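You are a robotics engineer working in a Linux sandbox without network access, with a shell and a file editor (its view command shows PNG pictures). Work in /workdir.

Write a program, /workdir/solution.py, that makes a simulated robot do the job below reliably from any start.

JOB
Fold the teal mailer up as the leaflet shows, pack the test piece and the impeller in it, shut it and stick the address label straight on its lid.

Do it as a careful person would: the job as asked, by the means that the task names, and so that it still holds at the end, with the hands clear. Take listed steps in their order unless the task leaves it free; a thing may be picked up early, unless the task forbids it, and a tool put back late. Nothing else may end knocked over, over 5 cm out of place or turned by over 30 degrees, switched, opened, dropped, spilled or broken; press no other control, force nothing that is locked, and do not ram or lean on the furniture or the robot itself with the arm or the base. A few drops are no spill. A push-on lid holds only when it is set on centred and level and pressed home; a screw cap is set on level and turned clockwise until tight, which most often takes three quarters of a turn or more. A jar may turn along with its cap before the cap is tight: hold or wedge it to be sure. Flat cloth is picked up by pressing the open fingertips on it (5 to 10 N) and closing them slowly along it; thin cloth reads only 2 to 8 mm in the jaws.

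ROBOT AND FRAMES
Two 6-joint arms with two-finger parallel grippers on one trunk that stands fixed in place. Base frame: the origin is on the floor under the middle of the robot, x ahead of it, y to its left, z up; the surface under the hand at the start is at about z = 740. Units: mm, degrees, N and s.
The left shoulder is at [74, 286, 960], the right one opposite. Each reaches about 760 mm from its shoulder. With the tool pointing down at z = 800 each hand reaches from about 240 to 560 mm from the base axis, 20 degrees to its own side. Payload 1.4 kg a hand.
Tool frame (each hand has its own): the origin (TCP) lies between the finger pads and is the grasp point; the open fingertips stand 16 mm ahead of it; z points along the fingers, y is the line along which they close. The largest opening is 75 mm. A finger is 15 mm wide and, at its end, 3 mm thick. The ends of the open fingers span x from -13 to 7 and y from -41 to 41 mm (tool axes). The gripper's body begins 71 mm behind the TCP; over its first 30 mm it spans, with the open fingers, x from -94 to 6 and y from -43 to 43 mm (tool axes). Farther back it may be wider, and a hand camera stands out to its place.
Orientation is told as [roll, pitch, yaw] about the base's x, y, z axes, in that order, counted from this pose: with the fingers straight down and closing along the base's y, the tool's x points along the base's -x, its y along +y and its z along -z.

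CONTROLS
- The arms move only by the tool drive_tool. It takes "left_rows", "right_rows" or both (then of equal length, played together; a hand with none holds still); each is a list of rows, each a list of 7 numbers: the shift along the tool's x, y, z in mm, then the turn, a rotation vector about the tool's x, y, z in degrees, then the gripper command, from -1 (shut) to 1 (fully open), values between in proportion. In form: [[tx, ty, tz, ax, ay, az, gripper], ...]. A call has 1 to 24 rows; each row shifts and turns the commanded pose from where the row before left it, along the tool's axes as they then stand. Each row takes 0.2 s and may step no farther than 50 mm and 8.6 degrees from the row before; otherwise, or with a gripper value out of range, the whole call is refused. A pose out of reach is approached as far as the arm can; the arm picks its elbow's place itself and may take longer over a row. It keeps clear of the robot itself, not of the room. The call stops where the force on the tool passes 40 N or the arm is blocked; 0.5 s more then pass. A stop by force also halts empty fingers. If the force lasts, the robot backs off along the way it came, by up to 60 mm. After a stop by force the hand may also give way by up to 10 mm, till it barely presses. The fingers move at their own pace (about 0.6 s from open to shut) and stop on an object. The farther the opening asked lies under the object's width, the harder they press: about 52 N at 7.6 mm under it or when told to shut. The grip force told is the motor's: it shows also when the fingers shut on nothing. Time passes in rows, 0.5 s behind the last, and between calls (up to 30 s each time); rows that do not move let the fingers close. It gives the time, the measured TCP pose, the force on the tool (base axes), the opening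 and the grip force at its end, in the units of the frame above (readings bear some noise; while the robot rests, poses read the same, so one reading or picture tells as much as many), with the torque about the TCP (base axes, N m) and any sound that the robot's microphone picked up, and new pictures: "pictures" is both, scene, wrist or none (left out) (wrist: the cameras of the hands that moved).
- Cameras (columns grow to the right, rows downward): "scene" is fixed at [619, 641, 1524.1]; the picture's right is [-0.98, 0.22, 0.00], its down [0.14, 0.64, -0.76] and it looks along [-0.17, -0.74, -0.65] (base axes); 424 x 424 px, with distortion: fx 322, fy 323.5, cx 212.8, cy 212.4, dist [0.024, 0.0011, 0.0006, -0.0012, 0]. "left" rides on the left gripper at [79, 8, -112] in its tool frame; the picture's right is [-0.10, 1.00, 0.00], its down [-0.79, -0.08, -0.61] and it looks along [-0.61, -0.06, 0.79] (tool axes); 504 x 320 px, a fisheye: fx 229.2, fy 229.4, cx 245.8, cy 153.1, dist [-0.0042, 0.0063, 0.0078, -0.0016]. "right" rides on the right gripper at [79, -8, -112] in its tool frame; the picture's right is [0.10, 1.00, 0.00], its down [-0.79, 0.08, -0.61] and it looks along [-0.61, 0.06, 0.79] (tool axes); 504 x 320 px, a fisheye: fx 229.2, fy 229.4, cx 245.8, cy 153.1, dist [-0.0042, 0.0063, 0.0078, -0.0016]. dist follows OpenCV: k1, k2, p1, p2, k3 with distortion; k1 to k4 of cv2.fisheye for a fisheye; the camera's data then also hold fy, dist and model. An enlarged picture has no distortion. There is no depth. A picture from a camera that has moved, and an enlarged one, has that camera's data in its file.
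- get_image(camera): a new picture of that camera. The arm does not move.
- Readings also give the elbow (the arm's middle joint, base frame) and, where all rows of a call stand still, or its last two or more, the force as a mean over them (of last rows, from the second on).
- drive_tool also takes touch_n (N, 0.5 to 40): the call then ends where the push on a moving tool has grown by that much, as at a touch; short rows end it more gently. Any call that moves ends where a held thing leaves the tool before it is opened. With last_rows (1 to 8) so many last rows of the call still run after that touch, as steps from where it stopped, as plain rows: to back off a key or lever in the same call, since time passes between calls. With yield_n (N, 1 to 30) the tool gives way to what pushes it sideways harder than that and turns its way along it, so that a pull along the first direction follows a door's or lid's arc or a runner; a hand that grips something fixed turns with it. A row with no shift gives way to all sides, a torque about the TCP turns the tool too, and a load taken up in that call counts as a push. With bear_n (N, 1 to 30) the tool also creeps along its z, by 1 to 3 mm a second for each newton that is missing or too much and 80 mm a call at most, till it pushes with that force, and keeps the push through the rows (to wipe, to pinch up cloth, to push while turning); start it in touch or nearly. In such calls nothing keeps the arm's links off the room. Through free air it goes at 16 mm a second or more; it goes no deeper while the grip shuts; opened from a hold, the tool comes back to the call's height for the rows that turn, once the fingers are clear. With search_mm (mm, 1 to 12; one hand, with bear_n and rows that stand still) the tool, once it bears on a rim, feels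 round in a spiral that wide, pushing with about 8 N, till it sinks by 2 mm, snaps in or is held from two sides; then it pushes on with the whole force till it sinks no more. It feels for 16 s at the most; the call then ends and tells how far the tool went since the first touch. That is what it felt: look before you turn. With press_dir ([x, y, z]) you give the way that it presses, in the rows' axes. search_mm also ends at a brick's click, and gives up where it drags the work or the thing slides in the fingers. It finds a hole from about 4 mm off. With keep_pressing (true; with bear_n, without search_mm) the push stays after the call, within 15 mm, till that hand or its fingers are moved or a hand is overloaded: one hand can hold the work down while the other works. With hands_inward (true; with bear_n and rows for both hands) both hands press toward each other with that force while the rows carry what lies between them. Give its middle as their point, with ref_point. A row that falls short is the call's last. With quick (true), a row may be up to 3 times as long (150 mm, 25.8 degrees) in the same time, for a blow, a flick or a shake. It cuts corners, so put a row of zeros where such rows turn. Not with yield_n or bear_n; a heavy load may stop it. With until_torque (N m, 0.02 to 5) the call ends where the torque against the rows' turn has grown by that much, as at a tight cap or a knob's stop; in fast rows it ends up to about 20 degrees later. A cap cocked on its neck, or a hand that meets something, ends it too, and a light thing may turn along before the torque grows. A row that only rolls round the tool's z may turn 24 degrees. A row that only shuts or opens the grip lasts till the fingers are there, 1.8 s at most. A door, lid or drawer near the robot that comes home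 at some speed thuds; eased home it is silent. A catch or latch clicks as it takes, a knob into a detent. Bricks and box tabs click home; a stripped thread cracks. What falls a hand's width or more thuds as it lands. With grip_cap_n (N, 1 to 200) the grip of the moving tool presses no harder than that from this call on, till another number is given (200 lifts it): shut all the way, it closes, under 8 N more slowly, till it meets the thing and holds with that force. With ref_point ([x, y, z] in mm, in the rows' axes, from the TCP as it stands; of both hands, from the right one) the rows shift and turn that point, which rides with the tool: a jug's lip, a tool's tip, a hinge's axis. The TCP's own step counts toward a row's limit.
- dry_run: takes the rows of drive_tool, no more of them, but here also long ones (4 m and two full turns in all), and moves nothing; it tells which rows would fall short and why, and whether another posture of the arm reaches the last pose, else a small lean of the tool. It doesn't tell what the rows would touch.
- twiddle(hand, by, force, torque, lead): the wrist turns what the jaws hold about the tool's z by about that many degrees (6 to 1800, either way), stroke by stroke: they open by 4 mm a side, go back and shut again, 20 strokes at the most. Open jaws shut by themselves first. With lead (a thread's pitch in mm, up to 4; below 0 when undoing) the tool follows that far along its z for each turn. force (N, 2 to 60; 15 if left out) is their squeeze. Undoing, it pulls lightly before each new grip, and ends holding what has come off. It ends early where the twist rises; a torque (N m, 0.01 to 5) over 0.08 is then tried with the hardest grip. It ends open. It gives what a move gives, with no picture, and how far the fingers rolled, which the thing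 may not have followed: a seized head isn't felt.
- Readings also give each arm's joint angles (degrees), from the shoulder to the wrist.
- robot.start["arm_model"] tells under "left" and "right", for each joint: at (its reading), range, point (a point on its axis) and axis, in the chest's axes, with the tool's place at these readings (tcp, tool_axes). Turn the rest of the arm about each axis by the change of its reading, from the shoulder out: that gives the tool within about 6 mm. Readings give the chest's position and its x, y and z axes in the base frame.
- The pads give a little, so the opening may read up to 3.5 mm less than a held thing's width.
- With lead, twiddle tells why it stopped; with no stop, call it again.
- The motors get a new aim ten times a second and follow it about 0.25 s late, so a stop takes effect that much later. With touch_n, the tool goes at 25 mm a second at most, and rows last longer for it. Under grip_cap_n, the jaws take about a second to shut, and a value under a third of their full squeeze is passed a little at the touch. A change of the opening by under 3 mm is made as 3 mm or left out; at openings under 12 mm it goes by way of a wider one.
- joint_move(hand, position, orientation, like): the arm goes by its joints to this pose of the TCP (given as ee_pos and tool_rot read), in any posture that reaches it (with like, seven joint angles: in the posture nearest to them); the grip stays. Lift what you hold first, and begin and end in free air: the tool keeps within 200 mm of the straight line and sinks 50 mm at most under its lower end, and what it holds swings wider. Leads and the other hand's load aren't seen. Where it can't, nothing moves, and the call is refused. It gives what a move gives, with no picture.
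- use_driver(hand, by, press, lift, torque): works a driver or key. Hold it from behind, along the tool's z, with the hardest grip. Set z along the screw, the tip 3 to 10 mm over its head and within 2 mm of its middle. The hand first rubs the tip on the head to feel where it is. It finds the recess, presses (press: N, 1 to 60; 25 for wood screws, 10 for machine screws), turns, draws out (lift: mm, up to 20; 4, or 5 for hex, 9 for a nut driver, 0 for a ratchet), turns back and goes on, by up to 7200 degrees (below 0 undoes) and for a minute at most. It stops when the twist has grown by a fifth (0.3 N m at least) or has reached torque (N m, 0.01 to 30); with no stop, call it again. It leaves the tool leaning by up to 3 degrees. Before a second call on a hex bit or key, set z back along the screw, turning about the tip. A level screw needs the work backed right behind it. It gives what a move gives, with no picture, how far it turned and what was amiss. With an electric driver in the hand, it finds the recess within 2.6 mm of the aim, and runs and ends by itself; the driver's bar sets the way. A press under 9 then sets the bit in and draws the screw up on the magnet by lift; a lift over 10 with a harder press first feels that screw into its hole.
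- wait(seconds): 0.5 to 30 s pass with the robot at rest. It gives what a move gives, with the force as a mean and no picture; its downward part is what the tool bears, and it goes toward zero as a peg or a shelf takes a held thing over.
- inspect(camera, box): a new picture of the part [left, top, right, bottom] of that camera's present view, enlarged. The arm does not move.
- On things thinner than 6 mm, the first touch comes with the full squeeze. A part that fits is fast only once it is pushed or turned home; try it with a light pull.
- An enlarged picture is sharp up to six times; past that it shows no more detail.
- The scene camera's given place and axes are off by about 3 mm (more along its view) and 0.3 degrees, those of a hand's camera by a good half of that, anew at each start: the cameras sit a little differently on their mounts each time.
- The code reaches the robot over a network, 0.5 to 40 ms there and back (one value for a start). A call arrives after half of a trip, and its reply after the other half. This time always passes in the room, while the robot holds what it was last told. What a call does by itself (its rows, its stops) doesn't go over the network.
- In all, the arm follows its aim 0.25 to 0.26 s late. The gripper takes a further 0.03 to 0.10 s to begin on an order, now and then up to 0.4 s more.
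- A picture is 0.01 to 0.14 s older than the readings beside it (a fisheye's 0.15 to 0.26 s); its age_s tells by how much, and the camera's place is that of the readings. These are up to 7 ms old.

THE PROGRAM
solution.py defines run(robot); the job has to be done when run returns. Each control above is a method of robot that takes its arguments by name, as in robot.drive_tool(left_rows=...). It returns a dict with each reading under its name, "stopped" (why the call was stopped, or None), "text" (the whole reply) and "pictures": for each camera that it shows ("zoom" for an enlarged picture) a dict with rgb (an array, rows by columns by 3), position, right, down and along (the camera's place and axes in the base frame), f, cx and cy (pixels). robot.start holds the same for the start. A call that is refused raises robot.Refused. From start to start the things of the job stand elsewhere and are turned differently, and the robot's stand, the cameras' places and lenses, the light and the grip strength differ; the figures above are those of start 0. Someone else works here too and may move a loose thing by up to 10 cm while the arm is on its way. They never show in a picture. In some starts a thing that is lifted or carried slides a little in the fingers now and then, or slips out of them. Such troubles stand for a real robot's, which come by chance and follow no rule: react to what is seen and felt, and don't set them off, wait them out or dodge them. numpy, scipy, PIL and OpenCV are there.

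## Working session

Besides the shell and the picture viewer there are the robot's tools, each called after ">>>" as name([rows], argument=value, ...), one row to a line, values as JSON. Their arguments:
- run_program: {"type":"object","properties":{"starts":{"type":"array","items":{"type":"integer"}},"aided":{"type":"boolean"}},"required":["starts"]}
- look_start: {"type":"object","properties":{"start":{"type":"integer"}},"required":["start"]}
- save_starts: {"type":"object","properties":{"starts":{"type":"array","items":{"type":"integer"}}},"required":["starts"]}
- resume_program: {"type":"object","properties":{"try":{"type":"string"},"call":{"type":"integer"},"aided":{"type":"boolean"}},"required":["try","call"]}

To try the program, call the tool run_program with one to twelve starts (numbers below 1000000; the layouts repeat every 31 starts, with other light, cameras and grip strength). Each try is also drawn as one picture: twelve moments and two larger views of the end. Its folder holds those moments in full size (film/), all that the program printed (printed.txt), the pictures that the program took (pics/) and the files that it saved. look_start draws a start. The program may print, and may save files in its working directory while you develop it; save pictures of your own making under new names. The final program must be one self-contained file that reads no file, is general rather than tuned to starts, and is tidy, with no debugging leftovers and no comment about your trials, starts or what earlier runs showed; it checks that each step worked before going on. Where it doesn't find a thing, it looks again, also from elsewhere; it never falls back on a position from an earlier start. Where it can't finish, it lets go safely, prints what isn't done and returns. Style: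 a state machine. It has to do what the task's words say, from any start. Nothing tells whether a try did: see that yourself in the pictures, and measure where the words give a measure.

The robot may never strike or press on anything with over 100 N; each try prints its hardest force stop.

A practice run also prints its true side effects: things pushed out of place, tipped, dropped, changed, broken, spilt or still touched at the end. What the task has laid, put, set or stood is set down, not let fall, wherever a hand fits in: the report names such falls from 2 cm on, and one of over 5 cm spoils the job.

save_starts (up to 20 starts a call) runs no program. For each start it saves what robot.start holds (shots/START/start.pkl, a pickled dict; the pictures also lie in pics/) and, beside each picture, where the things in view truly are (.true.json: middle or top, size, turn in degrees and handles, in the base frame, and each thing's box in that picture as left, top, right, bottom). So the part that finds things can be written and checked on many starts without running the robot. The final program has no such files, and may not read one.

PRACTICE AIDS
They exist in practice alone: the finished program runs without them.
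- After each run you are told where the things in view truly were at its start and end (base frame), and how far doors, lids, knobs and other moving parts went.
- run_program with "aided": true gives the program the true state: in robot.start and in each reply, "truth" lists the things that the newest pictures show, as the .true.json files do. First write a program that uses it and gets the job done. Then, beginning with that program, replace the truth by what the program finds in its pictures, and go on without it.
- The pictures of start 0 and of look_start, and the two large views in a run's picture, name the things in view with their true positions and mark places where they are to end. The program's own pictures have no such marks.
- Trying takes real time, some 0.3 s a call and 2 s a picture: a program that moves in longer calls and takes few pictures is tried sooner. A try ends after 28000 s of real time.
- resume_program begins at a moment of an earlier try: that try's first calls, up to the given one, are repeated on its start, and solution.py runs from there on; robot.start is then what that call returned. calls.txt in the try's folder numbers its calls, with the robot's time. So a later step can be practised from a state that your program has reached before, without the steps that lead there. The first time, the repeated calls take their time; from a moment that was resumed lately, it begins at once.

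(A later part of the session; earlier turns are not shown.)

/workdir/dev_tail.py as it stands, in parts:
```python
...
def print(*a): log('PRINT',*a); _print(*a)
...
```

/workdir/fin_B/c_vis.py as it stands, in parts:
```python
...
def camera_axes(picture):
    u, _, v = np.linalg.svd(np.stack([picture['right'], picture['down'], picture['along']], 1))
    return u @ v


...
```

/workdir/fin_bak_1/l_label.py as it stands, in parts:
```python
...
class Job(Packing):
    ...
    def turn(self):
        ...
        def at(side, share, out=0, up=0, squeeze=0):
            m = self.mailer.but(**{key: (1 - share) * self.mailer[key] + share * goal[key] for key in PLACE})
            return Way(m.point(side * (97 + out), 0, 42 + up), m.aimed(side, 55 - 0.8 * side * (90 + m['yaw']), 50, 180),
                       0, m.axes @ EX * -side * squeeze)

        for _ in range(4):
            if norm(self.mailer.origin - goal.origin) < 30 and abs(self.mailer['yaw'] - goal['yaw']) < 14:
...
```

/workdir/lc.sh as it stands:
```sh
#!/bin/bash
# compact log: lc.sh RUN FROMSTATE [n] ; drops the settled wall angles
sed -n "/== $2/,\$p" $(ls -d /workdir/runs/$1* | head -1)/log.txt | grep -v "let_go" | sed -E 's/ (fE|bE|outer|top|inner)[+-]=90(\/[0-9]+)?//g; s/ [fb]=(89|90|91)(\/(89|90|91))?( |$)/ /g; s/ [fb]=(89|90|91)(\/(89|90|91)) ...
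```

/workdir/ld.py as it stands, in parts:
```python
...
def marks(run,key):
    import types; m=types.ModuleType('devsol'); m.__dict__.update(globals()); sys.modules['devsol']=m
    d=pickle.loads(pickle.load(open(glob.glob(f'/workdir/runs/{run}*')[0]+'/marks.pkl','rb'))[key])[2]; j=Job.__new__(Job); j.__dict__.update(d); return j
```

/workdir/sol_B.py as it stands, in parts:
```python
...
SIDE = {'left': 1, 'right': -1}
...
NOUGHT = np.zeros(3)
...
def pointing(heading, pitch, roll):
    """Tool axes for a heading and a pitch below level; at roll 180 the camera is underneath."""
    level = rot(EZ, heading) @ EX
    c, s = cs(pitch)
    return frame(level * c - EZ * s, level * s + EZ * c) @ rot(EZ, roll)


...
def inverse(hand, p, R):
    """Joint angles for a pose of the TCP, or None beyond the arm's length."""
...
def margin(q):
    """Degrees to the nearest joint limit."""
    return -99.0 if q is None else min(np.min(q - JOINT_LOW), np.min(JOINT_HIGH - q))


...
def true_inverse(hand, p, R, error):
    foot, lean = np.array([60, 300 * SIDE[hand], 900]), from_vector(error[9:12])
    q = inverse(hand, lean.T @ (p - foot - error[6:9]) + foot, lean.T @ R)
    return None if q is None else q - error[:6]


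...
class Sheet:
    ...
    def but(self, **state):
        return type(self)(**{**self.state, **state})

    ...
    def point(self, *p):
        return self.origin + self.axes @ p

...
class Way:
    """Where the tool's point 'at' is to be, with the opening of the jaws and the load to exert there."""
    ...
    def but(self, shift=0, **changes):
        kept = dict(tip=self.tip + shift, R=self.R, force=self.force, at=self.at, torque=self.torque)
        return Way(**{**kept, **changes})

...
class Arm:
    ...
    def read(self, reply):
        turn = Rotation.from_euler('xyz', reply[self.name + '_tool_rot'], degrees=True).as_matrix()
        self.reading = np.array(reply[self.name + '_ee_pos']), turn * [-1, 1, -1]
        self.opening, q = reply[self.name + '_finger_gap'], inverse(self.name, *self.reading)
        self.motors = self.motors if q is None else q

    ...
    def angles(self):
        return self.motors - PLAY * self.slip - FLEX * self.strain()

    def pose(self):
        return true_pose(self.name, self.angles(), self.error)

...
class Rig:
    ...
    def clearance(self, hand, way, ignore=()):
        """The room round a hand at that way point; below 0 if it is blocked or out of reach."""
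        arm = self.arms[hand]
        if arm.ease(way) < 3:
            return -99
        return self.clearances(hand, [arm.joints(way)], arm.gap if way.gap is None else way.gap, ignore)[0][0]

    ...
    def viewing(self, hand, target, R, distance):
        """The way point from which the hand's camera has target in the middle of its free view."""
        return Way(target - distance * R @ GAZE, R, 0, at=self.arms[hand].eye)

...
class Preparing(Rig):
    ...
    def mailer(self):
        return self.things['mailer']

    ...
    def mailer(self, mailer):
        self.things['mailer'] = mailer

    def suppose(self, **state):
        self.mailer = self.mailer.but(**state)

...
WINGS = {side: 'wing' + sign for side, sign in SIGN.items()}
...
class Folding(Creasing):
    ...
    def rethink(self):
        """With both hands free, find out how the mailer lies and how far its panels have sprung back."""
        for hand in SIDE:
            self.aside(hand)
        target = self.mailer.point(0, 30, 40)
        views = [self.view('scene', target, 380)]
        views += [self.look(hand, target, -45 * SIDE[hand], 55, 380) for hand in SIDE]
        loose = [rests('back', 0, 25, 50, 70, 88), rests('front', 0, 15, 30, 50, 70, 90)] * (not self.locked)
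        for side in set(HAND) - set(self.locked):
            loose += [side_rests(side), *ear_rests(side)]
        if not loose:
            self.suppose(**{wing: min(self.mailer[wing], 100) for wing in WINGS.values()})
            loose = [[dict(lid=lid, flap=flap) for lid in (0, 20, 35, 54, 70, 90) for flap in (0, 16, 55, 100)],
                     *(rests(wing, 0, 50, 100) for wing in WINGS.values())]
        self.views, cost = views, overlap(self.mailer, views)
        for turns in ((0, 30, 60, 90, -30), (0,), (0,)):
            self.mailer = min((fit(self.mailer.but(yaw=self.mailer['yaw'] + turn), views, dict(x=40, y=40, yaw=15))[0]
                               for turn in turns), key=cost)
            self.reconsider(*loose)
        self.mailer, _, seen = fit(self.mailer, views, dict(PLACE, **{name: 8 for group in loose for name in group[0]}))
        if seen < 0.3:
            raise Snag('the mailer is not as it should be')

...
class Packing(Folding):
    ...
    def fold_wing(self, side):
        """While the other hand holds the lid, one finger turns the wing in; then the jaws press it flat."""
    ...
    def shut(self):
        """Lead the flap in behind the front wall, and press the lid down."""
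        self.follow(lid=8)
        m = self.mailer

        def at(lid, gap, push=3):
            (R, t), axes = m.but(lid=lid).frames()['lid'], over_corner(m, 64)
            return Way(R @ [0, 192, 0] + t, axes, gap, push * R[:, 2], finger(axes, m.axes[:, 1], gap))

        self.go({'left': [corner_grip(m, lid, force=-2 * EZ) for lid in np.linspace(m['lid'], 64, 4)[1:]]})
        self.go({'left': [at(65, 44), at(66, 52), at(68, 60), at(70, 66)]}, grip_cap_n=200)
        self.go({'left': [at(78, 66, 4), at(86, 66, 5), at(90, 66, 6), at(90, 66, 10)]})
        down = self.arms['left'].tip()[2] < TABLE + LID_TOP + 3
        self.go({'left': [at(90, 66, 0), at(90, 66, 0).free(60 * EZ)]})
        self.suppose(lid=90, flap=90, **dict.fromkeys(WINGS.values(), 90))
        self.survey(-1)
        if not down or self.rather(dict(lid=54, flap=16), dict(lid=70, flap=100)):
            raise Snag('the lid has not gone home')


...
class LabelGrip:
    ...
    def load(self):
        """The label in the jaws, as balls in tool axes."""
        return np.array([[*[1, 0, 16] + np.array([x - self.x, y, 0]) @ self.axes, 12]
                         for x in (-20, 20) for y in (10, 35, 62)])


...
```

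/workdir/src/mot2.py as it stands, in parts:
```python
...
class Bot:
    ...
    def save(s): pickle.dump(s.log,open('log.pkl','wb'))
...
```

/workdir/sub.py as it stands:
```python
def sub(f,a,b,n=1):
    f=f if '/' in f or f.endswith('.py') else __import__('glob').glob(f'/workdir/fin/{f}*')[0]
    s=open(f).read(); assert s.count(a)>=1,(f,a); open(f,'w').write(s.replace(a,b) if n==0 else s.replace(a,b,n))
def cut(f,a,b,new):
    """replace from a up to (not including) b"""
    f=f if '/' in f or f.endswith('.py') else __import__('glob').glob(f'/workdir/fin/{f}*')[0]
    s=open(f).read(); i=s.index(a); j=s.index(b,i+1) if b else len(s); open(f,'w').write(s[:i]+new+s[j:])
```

```bash
cd /workdir; cat runs/105_start113/printed.txt | tail -9; cat > t_a.py <<'E'
exec(open('ld.py').read())
j=marks('105_start113','fold_wings_1')
for a in j.arms.values(): a.motors=inverse(a.name,*a.reading)
print({k:round(v) for k,v in j.mailer.state.items()}, j.spare, list(j.things))
for h,a in j.arms.items(): print(h,a.way.p,a.gap,a.opening,a.angles())
m=j.mailer; hand='left'; arm=j.arms[hand]
target,heading,pitch,distance=m.point(-20,10,50),m['yaw']+40,45,300
out=[]
for turn, tilt, roll, far in itertools.product(range(-75, 76, 15), range(-30, 31, 15), range(0, 360, 45), (distance, distance + 70)):
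    way = j.viewing(hand, target, pointing(heading + turn, pitch + tilt, roll), far)
    q = true_inverse(hand, way.p, way.R, arm.error)
    if margin(q)>6: out.append((j.clearance(hand,way),j.clearance(hand,way,['right']),turn,tilt,roll,far))
print(len(out)); print(np.array(sorted(out)[::-1][:10]))
E
time python3 t_a.py; ./lc.sh 105_start113 shut 30 | cut -c1-220; grep -n "" runs/105_start113/log.txt | tail -150 | grep -v " go \| travel " | head -5 | cut -c1-200
```

```text
Trying to shut the lid: the mailer is not as it should be
Trying to turn the wings in: the left hand cannot reach [363. 228. 821.]
Trying to turn the wings in: the left hand cannot reach [364. 221. 816.]
Trying to turn the wings in: the left hand cannot reach [366. 248. 834.]
Trying to turn the wings in: the left hand cannot reach [366. 248. 835.]
Trying to turn the wings in: the left hand cannot reach [366. 248. 835.]
Trying to turn the wings in: the left hand cannot reach [366. 249. 835.]
Not done: turn the wings in, turn the flap in, shut the lid, turn the mailer, peel the label off, bring the label over the lid, lay the label on the lid, press the label on straight
{'x': 430, 'y': 142, 'yaw': -56, 'pitch': 0, 'roll': 0, 'floor': 0, 'front': 91, 'back': 89, 'lid': 43, 'flap': 5, 'front ear+': 90, 'back ear+': 90, 'outer+': 90, 'top+': 90, 'inner+': 90, 'wing+': 89, 'front ear-': 90, 'back ear-': 90, 'outer-': 90, 'top-': 90, 'inner-': 90, 'wing-': 95, 'z': 740} 20 ['trunk', 'left shoulder', 'right shoulder', 'table', 'easel', 'feeder', 'mailer', 'label']
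left [ 354.1  134.5 1009.2] 0 0.0 [ 26.9   8.   90.5  64.9  81.7 -17.4]
right [ 369.4   -9.5 1014.4] 0 0.0 [36.  30.4 59.2 74.8 79.9 19.2]
391
[[130.8 130.8 -60.    0.    0.  370. ]
 [128.7 128.7 -60.    0.  135.  370. ]
 [125.  125.  -60.    0.  180.  370. ]
 [123.9 123.9 -60.    0.   45.  370. ]
 [121.5 121.5 -45.    0.  180.  370. ]
 [121.2 121.2 -60.   15.    0.  370. ]
 [120.2 120.2 -60.   15.  180.  370. ]
 [117.7 117.7 -60.    0.   90.  370. ]
 [114.6 114.6 -45.    0.    0.  370. ]
 [114.4 114.4 -60.  -15.    0.  370. ]]
== shut
shut:1972 l tip [-0.7 -30.6 84. ] err [-0.7 -6.7 -3.7] push [0.1 1.5 -2.6] gap 29.5
shut:1973 l tip [-3.3 -15.4 83.1] err [-3.3 -5.9 -8.8] push [0.1 -0.6 -2.1] gap 66.2
shut:1974 l tip [-3.6 -17.3 70.8] err [-3.6 -2.5 3.4] push [1.3 4.1 -15. ] gap 66.6
shut:1976 l tip [-0.4 -13.4 131. ] err [-0.4 1.3 3.7] push [1. 2.9 -4.1] gap 66.2
fit [90, 91] seen 0.05 box 434,140,-55 tilt 12 err -11.5,-60.9,-30.1 lid=90/56 flap=90/-51 wing+=90/103 wing-=90/103
fit [90, 91] seen 0.22 box 434,140,-55 tilt 12 err -8.1,-7.7,-4.9 lid=90/56 flap=90/-51 wing+=90/103 wing-=90/103
fit [90, 91] seen 0.21 box 434,140,-55 tilt 12 err -8.6,-7.3,-4.7 lid=90/56 flap=90/-51 wing+=90/103 wing-=90/103
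end cpu 2 box 434,140,-55 tilt 12 err -27.0,-75.1,-38.7 lid=90/56 flap=90/-51 wing+=90/103 wing-=90/103
PRINT Trying to shut the lid: the mailer is not as it should be
== rethink
fit [92, 93, 94] seen 0.57 box 433,142,-55 err -2.7,0.1,-0.5 lid=90/45 flap=90/-7 wing+=90/103 wing-=90/102
fit [92, 93, 94] seen 0.57 box 433,142,-55 err -2.7,0.2,-0.4 lid=90/45 flap=90/-7 wing+=90/103 wing-=90/102
fit [92, 93, 94] seen 0.57 box 433,142,-55 err -2.7,0.2,-0.4 lid=90/45 flap=90/-7 wing+=90/103 wing-=90/102
fit [92, 93, 94] seen 0.57 box 433,142,-55 err -2.7,0.2,-0.4 lid=90/45 flap=90/-7 wing+=90/103 wing-=90/102
fit [92, 93, 94] seen 0.56 box 433,142,-55 err -2.7,0.1,-0.5 lid=90/45 flap=90/-7 wing+=90/103 wing-=90/102
reconsider lid 18797 16799 11640 11273 7655 5173 3915 4079 -142 -1817 -1533 -34 -3549 -2150 -949 -1994 943 1426 864 -1029 3503 3655 2256 0 | wing+ 306
fit [92, 93, 94] seen 0.62 box 433,142,-55 err -2.5,-0.1,-0.6 lid=54/45 flap=0/-7 wing+=90/103 wing-=90/102
reconsider lid 22372 20392 15252 14874 11310 8799 7540 7715 3467 1808 2050 3572 0 1391 2608 1589 4497 4981 4411 2553 7075 7231 5844 3581 | wing+ 1550 
fit [92, 93, 94] seen 0.62 box 433,142,-55 err -2.5,-0.1,-0.6 lid=54/45 flap=0/-7 wing+=90/103 wing-=90/102
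reconsider lid 22388 20408 15272 14890 11336 8825 7562 7734 3487 1827 2072 3602 0 1397 2623 1603 4513 4998 4423 2569 7091 7249 5862 3600 | wing+ 1556 
fit [92, 93, 94] seen 0.67 box 433,142,-55 err -2.9,-0.1,-0.7 lid=43/45 flap=5/-7 wing+=89/103 wing-=95/102
end cpu 7 box 433,142,-55 err -2.9,-0.1,-0.7 lid=43/45 flap=5/-7 wing+=89/103 wing-=95/102
== fold_wings
fit [95, 96] seen 0.87 box 433,142,-55 err -3.6,0.6,-0.1 lid=47/45 flap=-2/-7 wing+=91/103 wing-=98/102
fold_wing:1916 l tip [-158.9 28.1 113.3] err [-1.9 -3.1 -5. ] push [1.2 0.8 -0.5] gap 58.0
fold_wing:1916 r tip [86.8 -244.6 359.3] err [0.8 0.6 0.3] push [-0.6 -0.3 -1.5] gap 0.0
end cpu 2 box 433,142,-55 err -3.6,0.6,-0.1 lid=47/45 flap=-2/-7 wing+=91/103 wing-=98/102
PRINT Trying to turn the wings in: the left hand cannot reach [363. 228. 821.]
== rethink
196:[380 758s]     shut:1974 l tip [ -3.6 -17.3  70.8] err [-3.6 -2.5  3.4] push [  1.3   4.1 -15. ] gap 66.6
197:[381 760s]     shut:1976 l tip [ -0.4 -13.4 131. ] err [-0.4  1.3  3.7] push [ 1.   2.9 -4.1] gap 66.2
198:[385 764s]    fit [90, 91] seen 0.05 box 434,140,-55 tilt 12 err -11.5,-60.9,-30.1 f=91/91 b=89 lid=90/56 flap=90/-51 fE+=90/90 bE+=90 outer+=90/90 top+=90/82 inner+=90/97 wing+=90/103 fE-=90/90 b
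199:[385 764s]    fit [90, 91] seen 0.22 box 434,140,-55 tilt 12 err -8.1,-7.7,-4.9 f=91/91 b=89 lid=90/56 flap=90/-51 fE+=90/90 bE+=90 outer+=90/90 top+=90/82 inner+=90/97 wing+=90/103 fE-=90/90 bE-=
200:[385 764s]    fit [90, 91] seen 0.21 box 434,140,-55 tilt 12 err -8.6,-7.3,-4.7 f=91/91 b=89 lid=90/56 flap=90/-51 fE+=90/90 bE+=90 outer+=90/90 top+=90/82 inner+=90/97 wing+=90/103 fE-=90/90 bE-=
real	0m7.454s
user	0m7.480s
sys	0m0.128s
```

```bash
cd /workdir; cat > t_a.py <<'E'
exec(open('ld.py').read())
j=marks('105_start113','fold_wings_1')
for a in j.arms.values(): a.motors=inverse(a.name,*a.reading)
import json
for h,f in (('left','453_left'),('right','456_right')):
    d={k:np.array(v) for k,v in json.load(open(f'runs/109_start237/pics/{f}.json')).items()}
    s=SIDE[h]; A=np.array([[-.10*s,1,0],[-.79,-.08*s,-.61],[-.61,-.06*s,.79]]).T
    R=camera_axes(d)@A.T; U,_,V=np.linalg.svd(R); R=U@V; p=d['position']-R@[79,8*s,-112]
    a=j.arms[h]; a.reading=(p,R); a.motors=inverse(h,p,R); a.way=Way(*a.pose(),0,at=NOUGHT); print(h,p,a.angles())
for yaw in (-98,-128,-68,-8,82,-188):
  j.mailer=m=j.mailer.but(x=419,y=63,yaw=yaw,lid=46,flap=40); hand='left'; arm=j.arms[hand]
  target,heading,pitch,distance=m.point(-20,10,50),m['yaw']+40,45,300
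  out=[]
  for turn, tilt, roll, far in itertools.product(range(-75, 76, 15), range(-30, 31, 15), range(0, 360, 45), (distance, distance + 70)):
    way = j.viewing(hand, target, pointing(heading + turn, pitch + tilt, roll), far)
    q = true_inverse(hand, way.p, way.R, arm.error)
    if margin(q)>6: out.append((j.clearance(hand,way),j.clearance(hand,way,['right']),turn,tilt,roll,far))
  print(yaw,len(out),sum(o[0]>30 for o in out)); print(np.array(sorted(out)[::-1][:2]))
E
time python3 t_a.py; sed -n 396,426p runs/109_start237/calls.txt | tr '\n' ';'; sed -n 470,540p runs/109_start237/calls.txt | tr '\n' ';'; for f in 466_left 469_right 480_left 483_right 521_left 524_right 450_zoom 463_zoom 477_zoom 518_zoom; do python3 -c "
import json;d=json.load(open('runs/109_start237/pics/$f.json'));print('$f',d['position'],d['along'],d['cx'],d['cy'])"; done; grep -n "class View" -A45 fin/c_vis.py | head -5; grep -n "^def fit" -A60 fin/c_vis.py
```

```text
left [ 362.9  133.9 1008.3] [ 26.6   9.4  87.5  65.6  81.3 -17.7]
right [ 379.1  -17.5 1011.8] [35.3 31.6 57.1 75.9 79.6 19.3]
-98 353 197
[[127.  127.  -30.  -15.  315.  370. ]
 [113.1 113.1 -15.  -15.  180.  370. ]]
-128 256 166
[[107.4 107.4  15.  -15.  180.  370. ]
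 [105.7 105.7  30.   15.   45.  370. ]]
-68 384 213
[[128.3 128.3 -60.   15.    0.  370. ]
 [124.8 124.8 -45.    0.  180.  370. ]]
-8 232 101
[[126.  126.  -75.   15.   90.  370. ]
 [123.4 126.2 -75.   15.   45.  370. ]]
82 0 0
[]
-188 94 69
[[105.6 105.6  60.   15.   45.  370. ]
 [105.3 105.3  75.   15.   45.  370. ]]
396 767.2 s inspect;397 770.1 s drive_tool;398 771.6 s drive_tool;399 772.9 s drive_tool;400 774.2 s drive_tool;401 777.1 s drive_tool;402 781.3 s drive_tool;403 781.3 s inspect;404 784.5 s drive_tool;405 785.5 s wait;406 785.5 s get_image;407 789.0 s drive_tool;408 790.0 s wait;409 790.0 s get_image;410 798.3 s drive_tool;411 799.8 s drive_tool;412 801.1 s drive_tool;413 802.5 s drive_tool;414 804.9 s drive_tool;415 807.9 s drive_tool;416 807.9 s inspect;417 810.9 s drive_tool;418 811.9 s wait;419 811.9 s get_image;420 815.6 s drive_tool;421 816.6 s wait;422 816.6 s get_image;423 826.7 s drive_tool;424 828.2 s drive_tool;425 829.6 s drive_tool;426 831.0 s drive_tool;470 925.3 s wait;471 925.3 s get_image;472 928.8 s drive_tool;473 929.8 s wait;474 929.8 s get_image;475 938.8 s drive_tool;476 940.3 s drive_tool;477 941.6 s drive_tool;478 943.0 s drive_tool;479 945.4 s drive_tool;480 948.3 s drive_tool;466_left [236.8, 231.4, 1089.9] [0.5177, -0.6592, -0.5455] 245.8 153.1
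469_right [241.4, -73.6, 1101.5] [0.6407, 0.4556, -0.6179] 245.8 153.1
480_left [238.0, 230.1, 1089.0] [0.5143, -0.6595, -0.5482] 245.8 153.1
483_right [242.5, -71.4, 1099.7] [0.6434, 0.4587, -0.6128] 245.8 153.1
521_left [235.5, 230.9, 1089.2] [0.5201, -0.6592, -0.5431] 245.8 153.1
524_right [241.9, -70.7, 1102.1] [0.6459, 0.4545, -0.6134] 245.8 153.1
450_zoom [569.3, 622.6, 1587.7] [-0.0404, -0.7145, -0.6984] 162.1 148.6
463_zoom [569.3, 622.6, 1587.7] [-0.0404, -0.7145, -0.6984] 149.0 149.2
477_zoom [569.3, 622.6, 1587.7] [-0.0404, -0.7145, -0.6984] 149.0 149.2
518_zoom [569.3, 622.6, 1587.7] [-0.0404, -0.7145, -0.6984] 149.0 149.2
30:class View:
31-    """A picture, freed of its colour cast, with the place of its camera."""
32-
33-    def __init__(self, picture, eye, axes):
34-        self.picture, self.eye, self.axes = picture, eye, axes
120:def fit(sheet, views, sigma, search=True):
121-    """Adjust the parts of the state that sigma names to the pictures.
122-
123-    Gives the new sheet, the spread left in each part, and the share of the outline that was seen in place.
124-    """
125-    names, spread = list(sigma), np.array(list(sigma.values()), float)
126-
127-    def moved(x):
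128-        return sheet.but(**{name: sheet[name] + change for name, change in zip(names, x)})
129-
130-    x = np.zeros(len(names))
131-    if search:
132-        cost = overlap(sheet, views)
133-        x, _ = descend(lambda x: cost(moved(x)) / 60 + np.sum((x / spread) ** 2), x, spread, 3)
134-    for reach in (10, 6, 3, 3):
135-        matches = [view.edges(moved(x), reach) for view in views]
136-
137-        def residual(x):
138-            trial = moved(x)
139-            return np.concatenate([np.sum((view.pixels(rim_points(trial, view.eye)[index]) - pixels) * normals, 1)
140-                                   for view, (index, pixels, normals, _) in zip(views, matches)])
141-
142-        x, left = solve(residual, x, spread, reach / 3, 2)
143-    return moved(x), dict(zip(names, left)), np.sum(abs(residual(x)) < 2) / max(sum(m[3] for m in matches), 30)
144-
145-
146-class Plan:
147-    """A view redrawn as seen from straight above, at one height; rows run along x, columns along y."""
148-
149-    def __init__(self, view, height, xs, ys, step):
150-        self.step = step
151-        self.grid = np.stack(np.meshgrid(np.arange(*xs, step), np.arange(*ys, step), height, indexing='ij'), -1)[:, :, 0]
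152-        self.pixels = view.pixels(self.grid).astype('f4')
153-        self.rgb = self.draw(view.rgb)
154-        self.seen = self.draw(1 - view.hidden) > 0
155-
156-    def draw(self, image):
157-        return cv2.remap(image, self.pixels, None, cv2.INTER_LINEAR)
158-
159-    def peak(self, score):
160-        return self.grid[np.unravel_index(np.argmax(score), score.shape)]
161-
162-
163-def find_blank(view):
164-    """The flat mailer, wherever it lies, and the share of its outline that was seen."""
165-    plan = Plan(view, TABLE, (150, 740), (-450, 450), 5.0)
166-    centre = plan.peak(cv2.GaussianBlur(np.maximum(plan.draw(view.evidence('teal')), 0), (0, 0), 18))
167-    cost = overlap(Mailer(), [view])
168-
169-    def laid(x):
170-        middle = centre + [x[0], x[1], 0] - rot(EZ, x[2]) @ [0, 55, 0]
171-        return Mailer(x=middle[0], y=middle[1], yaw=wrap(x[2]))
172-
173-    trials = [descend(lambda x: cost(laid(x)), np.array([0, 0, yaw]), [20, 20, 10], 1) for yaw in range(0, 360, 30)]
174-    blank, _, seen = fit(laid(min(trials, key=lambda trial: trial[1])[0]), [view], dict(x=15, y=15, yaw=6))
175-    return blank, seen
176-
177-
real	0m27.991s
user	0m27.540s
sys	0m0.088s
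```

```bash
cd /workdir; ./lc.sh 105_start113 fold_flap 14 | cut -c1-200 | head -16; for r in $(ls -d runs/106_* | head -12); do echo $r; grep -h "fold_flap:\|shut:" $r/log.txt | grep " l tip" | tail -8 | head -6 | sed 's/  */ /g' | cut -d' ' -f3- | cut -c1-120; done | head -60; python3 -c "
from PIL import Image
import glob
fs=['runs/109_start237/pics/427_zoom.png','runs/109_start237/pics/434_zoom.png']
for s in (235,230,226,222):
    z=sorted(glob.glob('runs/109_start%d/pics/*.png'%s),key=lambda f:int(f.split('/')[-1].split('_')[0]))
    n=[int(f.split('/')[-1].split('_')[0]) for f in z]
    c=[z[i] for i in range(2,len(z)-1) if 'zoom' in z[i] and 'zoom' in z[i-1] and 'left' in z[i-2] and n[i]-n[i-1] in (7,8) and n[i]>300]
    print(c); fs+=c[-1:]
W=Image.new('RGB',(1500,1000))
for i,f in enumerate(fs):
    im=Image.open(f).convert('RGB').crop((100,60,360,320)).resize((500,500),Image.BICUBIC).point(lambda v:255*(v/255)**.7)
    W.paste(im,((i%3)*500,(i//3)*500))
W.save('pics/m.png')
"
```

```text
== fold_flap
fold_flap:1941 r tip [58.2 15.7 108.6] err [-1.8 -3.9 2.4] push [-0.3 1. 0.3] gap 4.7
fit [88, 89] seen 0.85 box 411,64,-93 err -4.0,0.9,-0.7 lid=41/39 wing+=175/172 wing-=100/103
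fold_flap:1953 l tip [0.3 -37.5 195.5] err [0.3 -0. 0.6] push [0.2 0.4 -1.8] gap 67.7
fold_flap:1954 l tip [-2.9 -45.4 117.5] err [-2.9 1. -2. ] push [0.5 3.5 -3.9] gap 68.0
fold_flap:1954 r tip [61.4 16.1 106.3] err [-2.1 -5. 0.1] push [1.7 -3.9 -1.1] gap 4.7
fold_flap:1957 l tip [-1.5 -12.1 119.1] err [-1.5 -3.6 1.5] push [0.5 3.1 -4.2] gap 54.4
fold_flap:1957 r tip [62.2 18.2 105.6] err [-1.3 -3. -0.6] push [1.9 -2. -0.9] gap 4.7
fold_flap:1958 l tip [-0.6 -9.4 118.6] err [-0.6 -1. 1.1] push [0.3 0.6 -2.4] gap 37.4
STOP stopped in row 10 (left hand): the held thing left the tool; the commanded pose is now the
regain play
fold_flap:1961 r tip [136.3 19. 105.3] err [1.3 1.6 0.9] push [-2.3 1.7 -2.2] gap 21.6
end cpu 2 box 429,62,-93 err -22.0,2.9,-0.7 lid=41/52 flap=100/90 wing+=100/103 wing-=100/103
== shut
runs/106_start157
fold_flap:1988 l tip [ 0.9 -29.9 196.4] err [ 0.9 0.9 -1.8] push [-0. 0. -0.2] gap 68.0
fold_flap:1989 l tip [ -1.3 -41.5 121.4] err [-1.3 0.7 -1.8] push [ 0.3 3.5 -4.3] gap 68.0
fold_flap:1992 l tip [ -1.7 -7.6 120.1] err [-1.7 -4.3 0.2] push [ 0.2 2.8 -2.9] gap 54.5
fold_flap:1993 l tip [ -1.3 -6. 119.5] err [-1.3 -2.7 -0.4] push [ 0.1 0.5 -1.3] gap 40.3
shut:2011 l tip [ -1.8 -22.9 88.8] err [-1.8 -3. -2.2] push [-0.1 -0.2 -1.3] gap 29.0
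shut:2012 l tip [-5.6 -9.2 87.5] err [-5.6 -3. -6.7] push [ 0.2 -2.5 -0.5] gap 66.3
runs/106_start159
fold_flap:1988 l tip [ 0.5 -31.5 198. ] err [ 0.5 -1. -1. ] push [-0.1 0.2 0.2] gap 67.8
fold_flap:1989 l tip [ -1.6 -44.1 118.2] err [-1.6 -1.4 -5.7] push [-0.1 3.4 -2. ] gap 68.2
fold_flap:1992 l tip [ -2.1 -9.7 119.8] err [-2.1 -5.5 -0.5] push [ 0.3 2.7 -2.5] gap 54.3
fold_flap:1993 l tip [ -2. -6.5 119.6] err [-2. -2.3 -0.8] push [ 0.2 0.2 -1. ] gap 39.7
shut:2011 l tip [ -1.6 -24.4 90. ] err [-1.6 -2.9 0.3] push [ 0.8 2.3 -5. ] gap 31.2
shut:2012 l tip [-3.2 -8.2 93.8] err [-3.2 -0.6 0.6] push [ 0.7 -0.1 -4.2] gap 66.3
runs/106_start161
fold_flap:1988 l tip [ -2. -35.6 189.9] err [-2. -2.1 -7.1] push [-0.2 -0.5 4.5] gap 68.0
fold_flap:1989 l tip [ -4.2 -45.4 116.4] err [-4.2 -2.5 -7. ] push [0.3 2.8 0.3] gap 68.3
fold_flap:1992 l tip [ -4.4 -11.3 116.3] err [-4.4 -7. -3.7] push [ 0.4 1.9 -0.1] gap 54.5
fold_flap:1993 l tip [ -3.8 -8.4 116.1] err [-3.8 -4.1 -3.9] push [ 0.3 -0.5 1.4] gap 41.9
shut:2011 l tip [ -3.5 -24.9 89.1] err [-3.5 -3.7 -0.8] push [ 0.7 2.2 -4.5] gap 38.4
shut:2012 l tip [-3.2 -6.7 94. ] err [-3.2 0.7 0.5] push [ 0.3 -2.4 -1.6] gap 66.5
runs/106_start162
fold_flap:1988 l tip [ 0.2 -43.1 189.4] err [ 0.2 -1.3 -3.1] push [-0.4 -0.1 2.9] gap 68.0
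fold_flap:1989 l tip [ -2.1 -46.5 115.8] err [-2.1 0.5 -4.6] push [ 0.2 3.4 -2.2] gap 68.4
fold_flap:1992 l tip [ -1.6 -12.1 118.5] err [-1.6 -2.6 0.5] push [ 0.4 2.6 -3.5] gap 54.4
fold_flap:1993 l tip [ -0.7 -10.5 117.3] err [-0.7 -1. -0.8] push [ 0.1 -0. -0.8] gap 40.0
shut:2011 l tip [ -0.7 -27. 86.1] err [-0.7 -1.3 -0.1] push [-0.1 0.1 -2.8] gap 29.6
shut:2012 l tip [ -2.5 -13.9 83.4] err [-2.5 -3.1 -7.5] push [-0.1 -1.7 -2.6] gap 66.0
runs/106_start164
runs/106_start170
fold_flap:1988 l tip [ -0.4 -37.5 193.6] err [-0.4 -1.1 -2.2] push [-0.2 0. 0.8] gap 68.3
fold_flap:1989 l tip [ -4.6 -49.4 118.4] err [-4.6 -5.5 -5.4] push [ 0.1 3.6 -1.4] gap 68.6
fold_flap:1992 l tip [ -4.9 -15.3 119.5] err [-4.9 -9.3 -0.7] push [ 0.6 3. -2.4] gap 53.8
fold_flap:1993 l tip [ -4.2 -10. 120.3] err [-4.2 -4. 0.1] push [ 0.6 0.4 -1.3] gap 36.7
shut:2011 l tip [ -3.7 -28. 84.7] err [-3.7 -4.4 -3.2] push [ 0.6 1. -2.5] gap 29.7
shut:2012 l tip [ -6.9 -15.8 82.3] err [-6.9 -6.6 -9.8] push [ 0.2 -2. -0. ] gap 66.4
runs/106_start173
fold_flap:1988 l tip [ -0.8 -37. 194.5] err [-0.8 -0.3 -0.6] push [ 0.1 0.1 -0.1] gap 68.1
fold_flap:1989 l tip [ -3.8 -48.8 116.6] err [-3.8 -3.1 -3.5] push [ 0.2 3.6 -2.6] gap 68.4
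fold_flap:1992 l tip [ -4.3 -13.7 117.9] err [-4.3 -6.2 0. ] push [ 0.4 2.8 -2.2] gap 54.5
fold_flap:1993 l tip [ -2.7 -9.1 118.2] err [-2.7 -1.5 0.3] push [ 0.2 -0.1 -0.4] gap 38.9
shut:2011 l tip [ -2.4 -26.2 86. ] err [-2.4 -3.2 -2.5] push [ 0.3 0.7 -2.2] gap 29.0
shut:2012 l tip [ -3.9 -13.9 85.5] err [-3.9 -5.2 -6.9] push [ 0.3 0.5 -4.4] gap 65.8
runs/106_start176
fold_flap:1988 l tip [ 3.7 -35.9 194.7] err [ 3.7 0.9 -1.1] push [-0.2 0.3 -1.3] gap 68.2
fold_flap:1989 l tip [ 0.8 -45.6 116.1] err [ 0.8 0.4 -4.7] push [-0.2 3.5 -2.6] gap 68.4
fold_flap:1992 l tip [ 0.7 -11. 119. ] err [ 0.7 -2.7 0.7] push [ 0.2 2.9 -3.8] gap 54.6
fold_flap:1993 l tip [ 0.6 -10.4 118.3] err [ 0.6 -2.1 -0. ] push [ 0.1 0.7 -2.4] gap 39.2
shut:2011 l tip [ 0.6 -27.3 85.7] err [ 0.6 -2.8 -1.6] push [ 0. 1.1 -2.8] gap 30.0
shut:2012 l tip [-0.3 -8.9 91.6] err [-0.3 1. 0. ] push [ 0.2 -0.8 -3.2] gap 66.4
runs/106_start177
fold_flap:1988 l tip [ -1.2 -26.6 198.3] err [-1.2 1.6 -2.2] push [ 0.2 -0.1 0.2] gap 67.9
fold_flap:1989 l tip [ -4.5 -38.2 119.9] err [-4.5 3.5 -5.2] push [ 0.2 2.3 -1.1] gap 68.2
fold_flap:1992 l tip [ -4.3 -6.1 119.6] err [-4.3 -2.9 -1.5] push [ 0.4 2. -1.4] gap 54.2
fold_flap:1993 l tip [ -4.1 -7.5 118.2] err [-4.1 -4.3 -2.9] push [ 0.2 -0.1 0.5] gap 44.9
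shut:2011 l tip [ -1.7 -25.3 87.7] err [-1.7 -4.2 -2.3] push [ 0.5 1.6 -3.3] gap 29.2
shut:2012 l tip [ -5.8 -11.5 85.6] err [-5.8 -4.2 -7.9] push [ 0. -2.5 -0.7] gap 66.3
runs/106_start179
fold_flap:1988 l tip [ 1.2 -41.1 193.2] err [ 1.2 -0.7 -0.4] push [-0.2 0.1 -0. ] gap 68.2
fold_flap:1989 l tip [ -0.2 -49.9 112.4] err [-0.2 -2.5 -7.3] push [-0.3 3.6 -1.6] gap 68.6
['runs/109_start235/pics/424_zoom.png']
['runs/109_start230/pics/441_zoom.png']
['runs/109_start226/pics/433_zoom.png']
['runs/109_start222/pics/459_zoom.png']
```

View /workdir/pics/m.png

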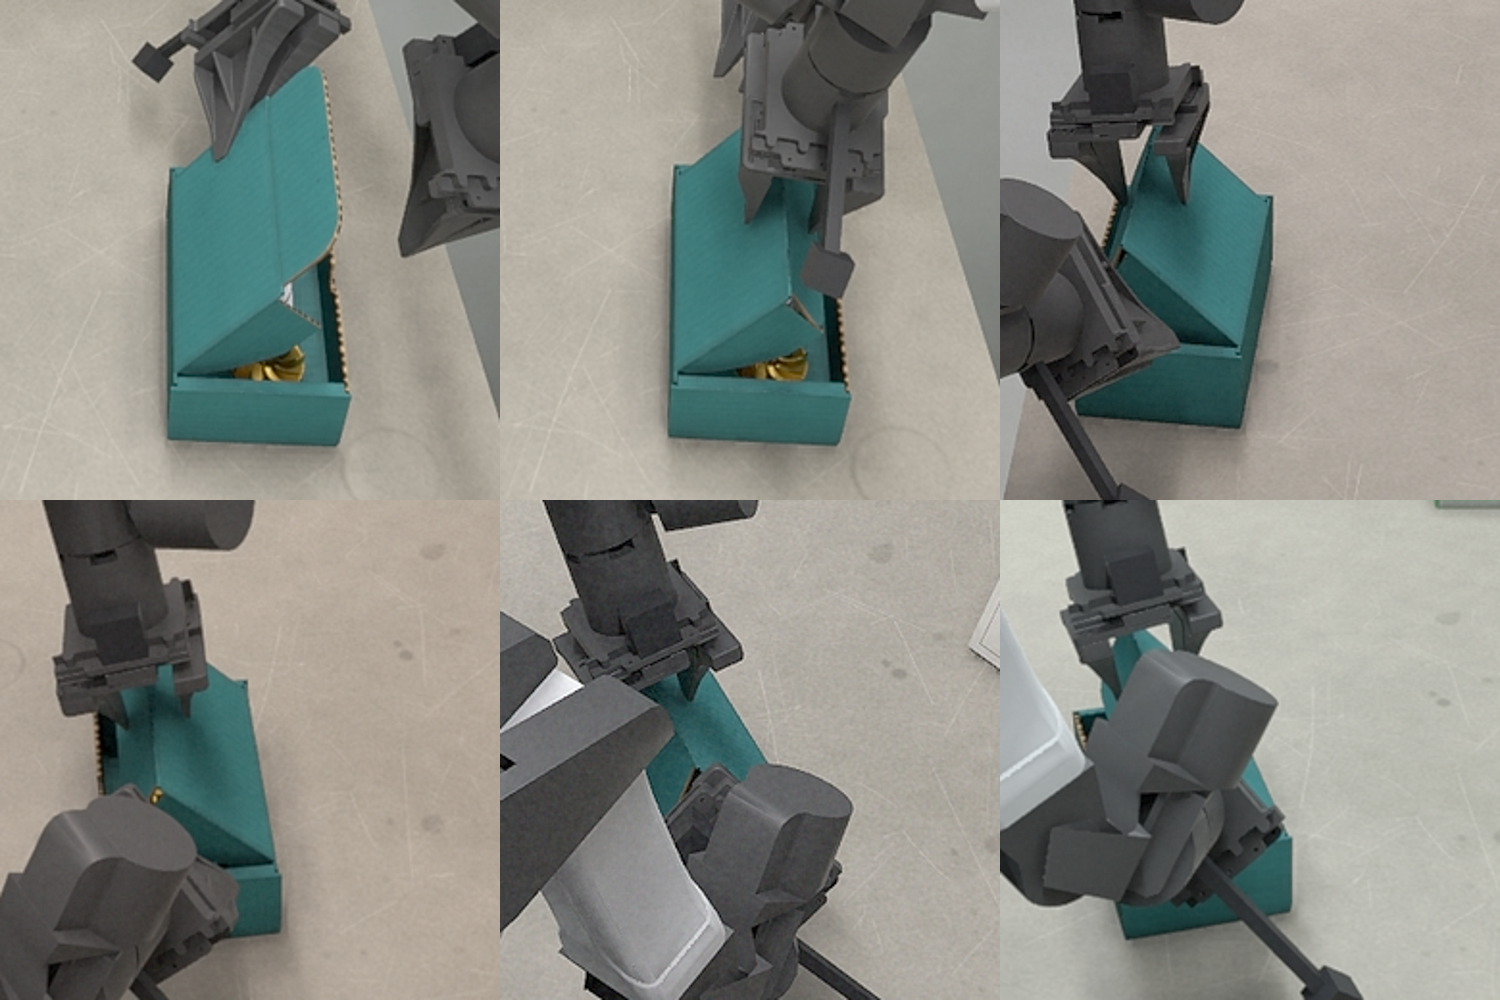

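```bash
cd /workdir; cat > t_e.py <<'E'
exec(open('sub.py').read())
sub('j_',"""        for turns in ((0, 30, 60, 90, -30), (0,), (0,)):""","""        for turns in ((0, 20, -20) if self.locked else (0, 30, 60, 90, -30), (0,), (0,)):""")
sub('k_',"""        m = self.mailer
        if m['wing-'] < 70:
""","""        m = self.mailer
        if m['lid'] > 35 and min(m[wing] for wing in WINGS.values()) > 82:
            return self.fold_wing(1)
        if m['wing-'] < 70:
""")
sub('k_',"""dict(lid=70, flap=100)):
            raise""","""dict(lid=70, flap=100)):
            self.suppose(lid=54, flap=16)
            raise""")
E
python3 t_e.py; ls -d runs/10[5-9]* | tr '\n' ' '; cat fin/l_label.py; cat runs/109_start221/printed.txt; cat mk.py | head -60
```

```text
runs/105_start109 runs/105_start110 runs/105_start111 runs/105_start112 runs/105_start113 runs/105_start116 runs/105_start117 runs/105_start118 runs/105_start119 runs/105_start121 runs/105_start123 runs/105_start125 runs/106_start157 runs/106_start159 runs/106_start161 runs/106_start162 runs/106_start164 runs/106_start170 runs/106_start173 runs/106_start176 runs/106_start177 runs/106_start179 runs/106_start182 runs/106_start184 runs/107_start164 runs/108_start164 runs/109_start217 runs/109_start220 runs/109_start221 runs/109_start222 runs/109_start225 runs/109_start226 runs/109_start227 runs/109_start230 runs/109_start231 runs/109_start235 runs/109_start237 runs/109_start245 # ------------------------------------------------------ the job: the label

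LABEL_SPOT = (25, 2)        # the middle of the label on the lid, as the leaflet shows it


class LabelGrip:
    """A grip on the label's barcode end, x off its middle line and turned by slant; bend is how far that end is bent up."""

    def __init__(self, x, slant, flip, bend):
        along = rot(EZ, slant) @ EY
        self.x, self.bend, self.axes = x, bend, frame(along, np.cross(flip * EZ, along))
        self.drawback = abs(x) / 5 + abs(slant) / 15 + abs(bend - 53) / 4

    def peeling(self, label):
        """Way points that hook a finger under the overhang, that shut the jaws on it, and that peel the label off."""
        R, (c, s) = label.axes @ rot(EX, -self.bend) @ self.axes, cs(self.bend)
        wide = min(29 / c, 75)

        def at(y, z, gap, spread=1):
            return Way(label.point(spread * self.x, y, z), R, gap, at=finger(R, -EZ, gap))

        return ([at(-52, 60, wide, 2.6), at(-53, 0, wide, 2.6), at(-42, -13, wide)],
                [at(-35, -11, wide), at(-32, -4, wide), at(-29, 3, wide),
                 *(at(-19.5 - 9 * c, 9 * s, gap) for gap in [*np.linspace(wide, 13, 7), 0, 0, 0])],
                [at(-19, 18, 0), at(-12, 32, 0), at(0, 55, 0), at(3, 75, 0), at(3, 95, 0)])

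    def laying(self, place, y, z, gap=None):
        """The right hand with the label, far end down, over the place where it is to lie."""
        return Way(place.point(self.x, y, z), place.axes @ rot(EX, -32) @ self.axes, gap)

    def load(self):
        """The label in the jaws, as balls in tool axes."""
        return np.array([[*[1, 0, 16] + np.array([x - self.x, y, 0]) @ self.axes, 12]
                         for x in (-20, 20) for y in (10, 35, 62)])


class Job(Packing):
    """Turns the shut mailer to the right hand and puts the label on."""

    grip = aim = None

    def label_place(self):
        return Label(**dict(zip('xyz', self.mailer.point(*LABEL_SPOT, LID_TOP))), yaw=self.mailer['yaw'])

    def turn(self):
        self.slide(Mailer(x=460, y=self.packing_place()['y'], yaw=-50))

    def label_grip(self):
        """The grip that best suits both the feeder and the lid, and how well it does."""
        arm, label, place = self.arms['right'], self.things['label'], self.label_place()

        def merit(grip):
            hook, _, lift = grip.peeling(label)
            room = min(min(arm.ease(way) + 10, self.clearance('right', way, ('feeder', 'label', 'mailer')))
                       for way in (*hook, *lift[::4], grip.laying(place, -13, 65), grip.laying(place, -60, 14)))
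            return min(room, 22, *(3 * (arm.leeway(way) - 11) for way in hook if room > -30)) - grip.drawback

        choices = itertools.product((0, -20, 20), range(-45, 46, 15), (1, -1), (45, 55, 63, 70))
        return max(((grip, merit(grip)) for grip in itertools.starmap(LabelGrip, choices)), key=lambda pair: pair[1])

    def draw_feeder(self):
        """Draw the feeder a little way from the trunk, with the fingertips on its top."""
        spot, shift, press = self.things['label'].point(0, 72, 0), 34 * EX, -14 * EZ
        way = max((Way(spot, pointing(heading, 89, 180), 0) for heading in range(-90, 91, 15)),
                  key=lambda way: min(self.clearance('right', way.free(up * EZ, 0), ('feeder', 'label')) for up in (0, 45)))
        self.travel('right', way.free(45 * EZ, 0))
        self.tried['feeder'] += 1
        self.go({'right': [way.free(6 * EZ), way, way.but(force=press), way.but(force=press + 5 * EX),
                           way.but(shift, force=press + 5 * EX), way.but(shift, force=press), way.but(shift),
                           way.free(shift + 45 * EZ)]}, step=6)
        self.find_feeder(self.things['label'].origin + shift)

    def peel(self):
        """Take the label by its overhang."""
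        self.aside('left')
        self.find_feeder(self.things['label'].origin)
        self.grip, merit = self.label_grip()
        if merit < 8 and self.things['label']['x'] < 270 and not self.tried['feeder']:
            self.draw_feeder()
            self.grip, merit = self.label_grip()
        if merit < -25:
            raise Snag('the label is out of reach')
        hook, close, lift = self.grip.peeling(self.things['label'])
        self.travel('right', hook[0])
        self.go({'right': hook[1:]}, step=12)
        self.go({'right': close}, step=4)
        self.go({'right': lift}, step=8)
        self.arms['right'].load = self.grip.load()

    def aim_label(self):
        """Hold the label over the lid, and work out where to lay it, allowing for how it sits in the jaws."""
        aim = place = self.label_place()
        self.travel('right', self.grip.laying(aim, -13, 100))
        self.face('left', place.point(0, 10, 20), place['yaw'] - 10, 65, 240)
        for _ in range(3):
            self.go({'right': [self.grip.laying(aim, -13, 62)]})
            self.measure(dict(x=4, y=4, yaw=2), 'left', 'scene')
            place = self.label_place()
            middle = self.arms['right'].tip() + aim.axes @ rot(EX, -37) @ [-self.grip.x, 27.5, 0]
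            label = place.but(pitch=-37, **dict(zip('xyz', middle)))
            label, _, seen = fit(label, self.views, dict(x=5, y=5, z=4, yaw=6, pitch=4))
            if seen < 0.4:
                label, _, seen = fit(label, self.views, dict(x=15, y=15, z=12, yaw=20, pitch=15, roll=10))
            if seen < 0.35:
                raise Snag('the label is not in the jaws')
            turn = wrap(place['yaw'] - label['yaw'])
            shift = (place.point(0, 45, 0) - label.point(0, 45, 0)) * [1, 1, 0]
            x, y, _ = aim.point(0, 45, 0) + shift - rot(EZ, aim['yaw'] + turn) @ EY * 45
            aim = aim.but(x=x, y=y, yaw=aim['yaw'] + turn)
            if abs(turn) < 1.5 and norm(shift) < 3:
                break
        self.aim = aim

    def dab(self, x, y, pitch=70):
        """Way points that press on the label at that point of it."""
        way = max((Way(self.label_place().point(x, y, -2), self.mailer.aimed(-1, 95, pitch - less, 180), 0)
                   for less in (0, 10, 20)), key=lambda way: min(self.arms['left'].ease(way.free(58 * EZ)), 5))
        down = [way.free(up * EZ) for up in (18, 17, 8, 3)]
        down += [way.but(force=push * unit(way.R[:, 2] - 2 * EZ)) for push in (0, 2, 4, 6, 8)]
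        return down + down[::-2]

    def stick(self):
        """Lay the label down, far end first, and let go of it while the left hand presses on that end."""
        press, at = self.dab(0, 30, 48), functools.partial(self.grip.laying, self.aim)
        self.travel('left', press[0].free(40 * EZ))
        self.arms['right'].load = np.zeros((0, 4))
        self.go({'right': [at(-13, 50), at(-14, 44), at(-20, 32), at(-26, 20), at(-28.5, 10), at(-29, 6)]}, step=4)
        self.go({'left': press[:10]}, step=15)
        self.go({'right': [*at(-29, 12).jaws(12, 2), at(-39, 12), at(-54, 14)]}, step=4)
        self.go({'right': [at(-75, 40)]})
        self.go({'left': [*press[10:], press[-1].free(25 * EZ)]})

    def smooth(self):
        """Press the label on all over, and see that it lies straight."""
        self.aside('right')
        dabs = [self.dab(x, y) for y in (38, 19, 0, -19, -38) for x in (17, -17)]
        self.travel('left', dabs[0][0].free(25 * EZ))
        for dab in dabs:
            with contextlib.suppress(Snag):
                self.go({'left': dab})
        self.go({'left': [dabs[-1][-1].free(25 * EZ)]})
        self.face('left', self.label_place().origin, self.mailer['yaw'], 80, 260)
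        self.measure(PLACE, 'left', 'scene')
        place = self.label_place()
        label, _, seen = fit(place.but(z=place['z'] - 1), self.views, dict(x=8, y=8, yaw=5))
        if seen < 0.5 or abs(wrap(label['yaw'] - place['yaw'])) > 5 or norm(label.origin - place.origin) > 15:
            raise Snag('the label does not lie straight on the lid')

    def finish(self):
        for hand in SIDE:
            with contextlib.suppress(Snag):
                self.aside(hand)


Trying to move the parts out of the way: the impeller is not in the jaws
Trying to peel the label off: row 4 (row 4: the arm would meet the robot's body; short by 6.0 mm and 0.0 degrees)
Trying to peel the label off: row 5 (row 5: the arm would meet the robot's body; short by 8.0 mm and 0.0 degrees)
Trying to press the label on straight: the label does not lie straight on the lid
Trying to press the label on straight: the label does not lie straight on the lid
Trying to press the label on straight: the label does not lie straight on the lid
Trying to press the label on straight: the label does not lie straight on the lid
Trying to press the label on straight: the label does not lie straight on the lid
Trying to press the label on straight: the label does not lie straight on the lid
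Not done: press the label on straight
"""mk.py [final | stop=STATE] [RUN[,RUN]:STATE]"""
import sys,glob,pickle,base64,zlib
src=''.join(open(f).read() for f in sorted(glob.glob('/workdir/fin/[a-y]_*.py')))
inject=[]; stop=None; res=None; slow=[]; cams=['scene']
def build(stop,res): return src+f'\nSTOP={stop!r}\nRESUME={res!r}\nSLOW={slow!r}\nCAMS={cams!r}\nINJECT={inject!r}\n'+open('/workdir/dev_tail.py').read()
if 'final' in sys.argv: out=src
else:
    exec(compile(build(None,None),'solution.py','exec'),{'__name__':'sol'})
    for a in sys.argv[1:]:
        if a.startswith('stop='): stop=a[5:]
        elif a.startswith('slow='): slow=a[5:].split(',')
        elif a.startswith('inject='): inject=a[7:].split(',')
        elif a.startswith('cams='): cams=a[5:].split(',')
        else:
            runs,key=a.split(':'); res=(key.split('>')[-1],[])
            for run in runs.split(','):
                d=sorted(glob.glob(f'/workdir/runs/{run}*'))[0]; blob=pickle.load(open(d+'/marks.pkl','rb'))[key.split('>')[0]]
                res[1].append(base64.b64encode(zlib.compress(blob)).decode()); print('resume',d.split('/')[-1],'call',pickle.loads(blob)[0])
    out=build(stop,res)
compile(out,'solution.py','exec'); open('/workdir/solution.py','w').write(out); print(len(out.split('\n')),'lines')
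```

```bash
cd /workdir; python3 mk.py 105_start113:rethink; cat > t_b.py <<'E'
from PIL import Image,ImageDraw
import glob,re
z=sorted(glob.glob('runs/109_start221/pics/*.png'),key=lambda f:int(f.split('/')[-1].split('_')[0]))
print([f.split('/')[-1][:-4] for f in z[-36:]])
fs=z[-24:-9]
W=Image.new('RGB',(1900,1080))
for i,f in enumerate(fs):
    im=Image.open(f).convert('RGB'); im.thumbnail((380,360)); ImageDraw.Draw(im).text((3,3),f.split('/')[-1],fill='red')
    W.paste(im,((i%5)*380,(i//5)*360))
W.save('pics/m.png')
E
python3 t_b.py; grep -n "RESUME" -A14 dev_tail.py | head -70
```

```text
resume 105_start113 call 389
2422 lines
['440_left', '441_zoom', '457_left', '458_zoom', '466_zoom', '473_left', '474_zoom', '481_left', '482_zoom', '486_right', '490_right', '493_right', '500_right', '503_right', '517_right', '520_right', '533_right', '536_right', '547_left', '548_zoom', '551_left', '552_zoom', '555_left', '556_zoom', '580_left', '581_zoom', '602_left', '603_zoom', '624_left', '625_zoom', '646_left', '647_zoom', '668_left', '669_zoom', '689_left', '690_zoom']
128:        if RESUME:
129:            key,blobs=RESUME; D['t']=robot.start['time_s']
130-            here=np.r_[robot.start['left_ee_pos'],robot.start['right_ee_pos']]
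131-            calls,a,d=min((pickle.loads(zlib.decompress(base64.b64decode(b))) for b in blobs),key=lambda x:norm(np.r_[x[2]['arms']['left'].reading[0],x[2]['arms']['right'].reading[0]]-here))
132-            job=Job.__new__(Job); job.__dict__.update(d); job.robot=robot; D['calls']=calls
133-            for a in job.arms.values():
134-                if not hasattr(a,'step'): a.step=(a.angles(),a.way.wrench(),a.gap)
135-            for a in job.arms.values(): a.motors=inverse(a.name,*a.reading)
136-            job.clock=D['t']; job.tried=d.get('tried',collections.Counter())
137-            if 'packed' not in d: job.packed=set()
138-            if 'label_home' not in d and 'label' in job.things: job.label_home=job.things['label'].origin
139-            if 'locked' not in d: job.locked=tuple(s for s in (1,-1) if 'mailer' in job.things and job.mailer['top'+SIGN[s]]==90)
140-            machine(job,[s for s in STATES if ''.join(map(str,s)).replace(' ','')==key][0])
141-        else: _run(robot)
142-    except KeyboardInterrupt: pass
143-    except Exception: print(" | ".join(l.strip() for l in traceback.format_exc().split("\n") if "^^" not in l)[-420:])
```

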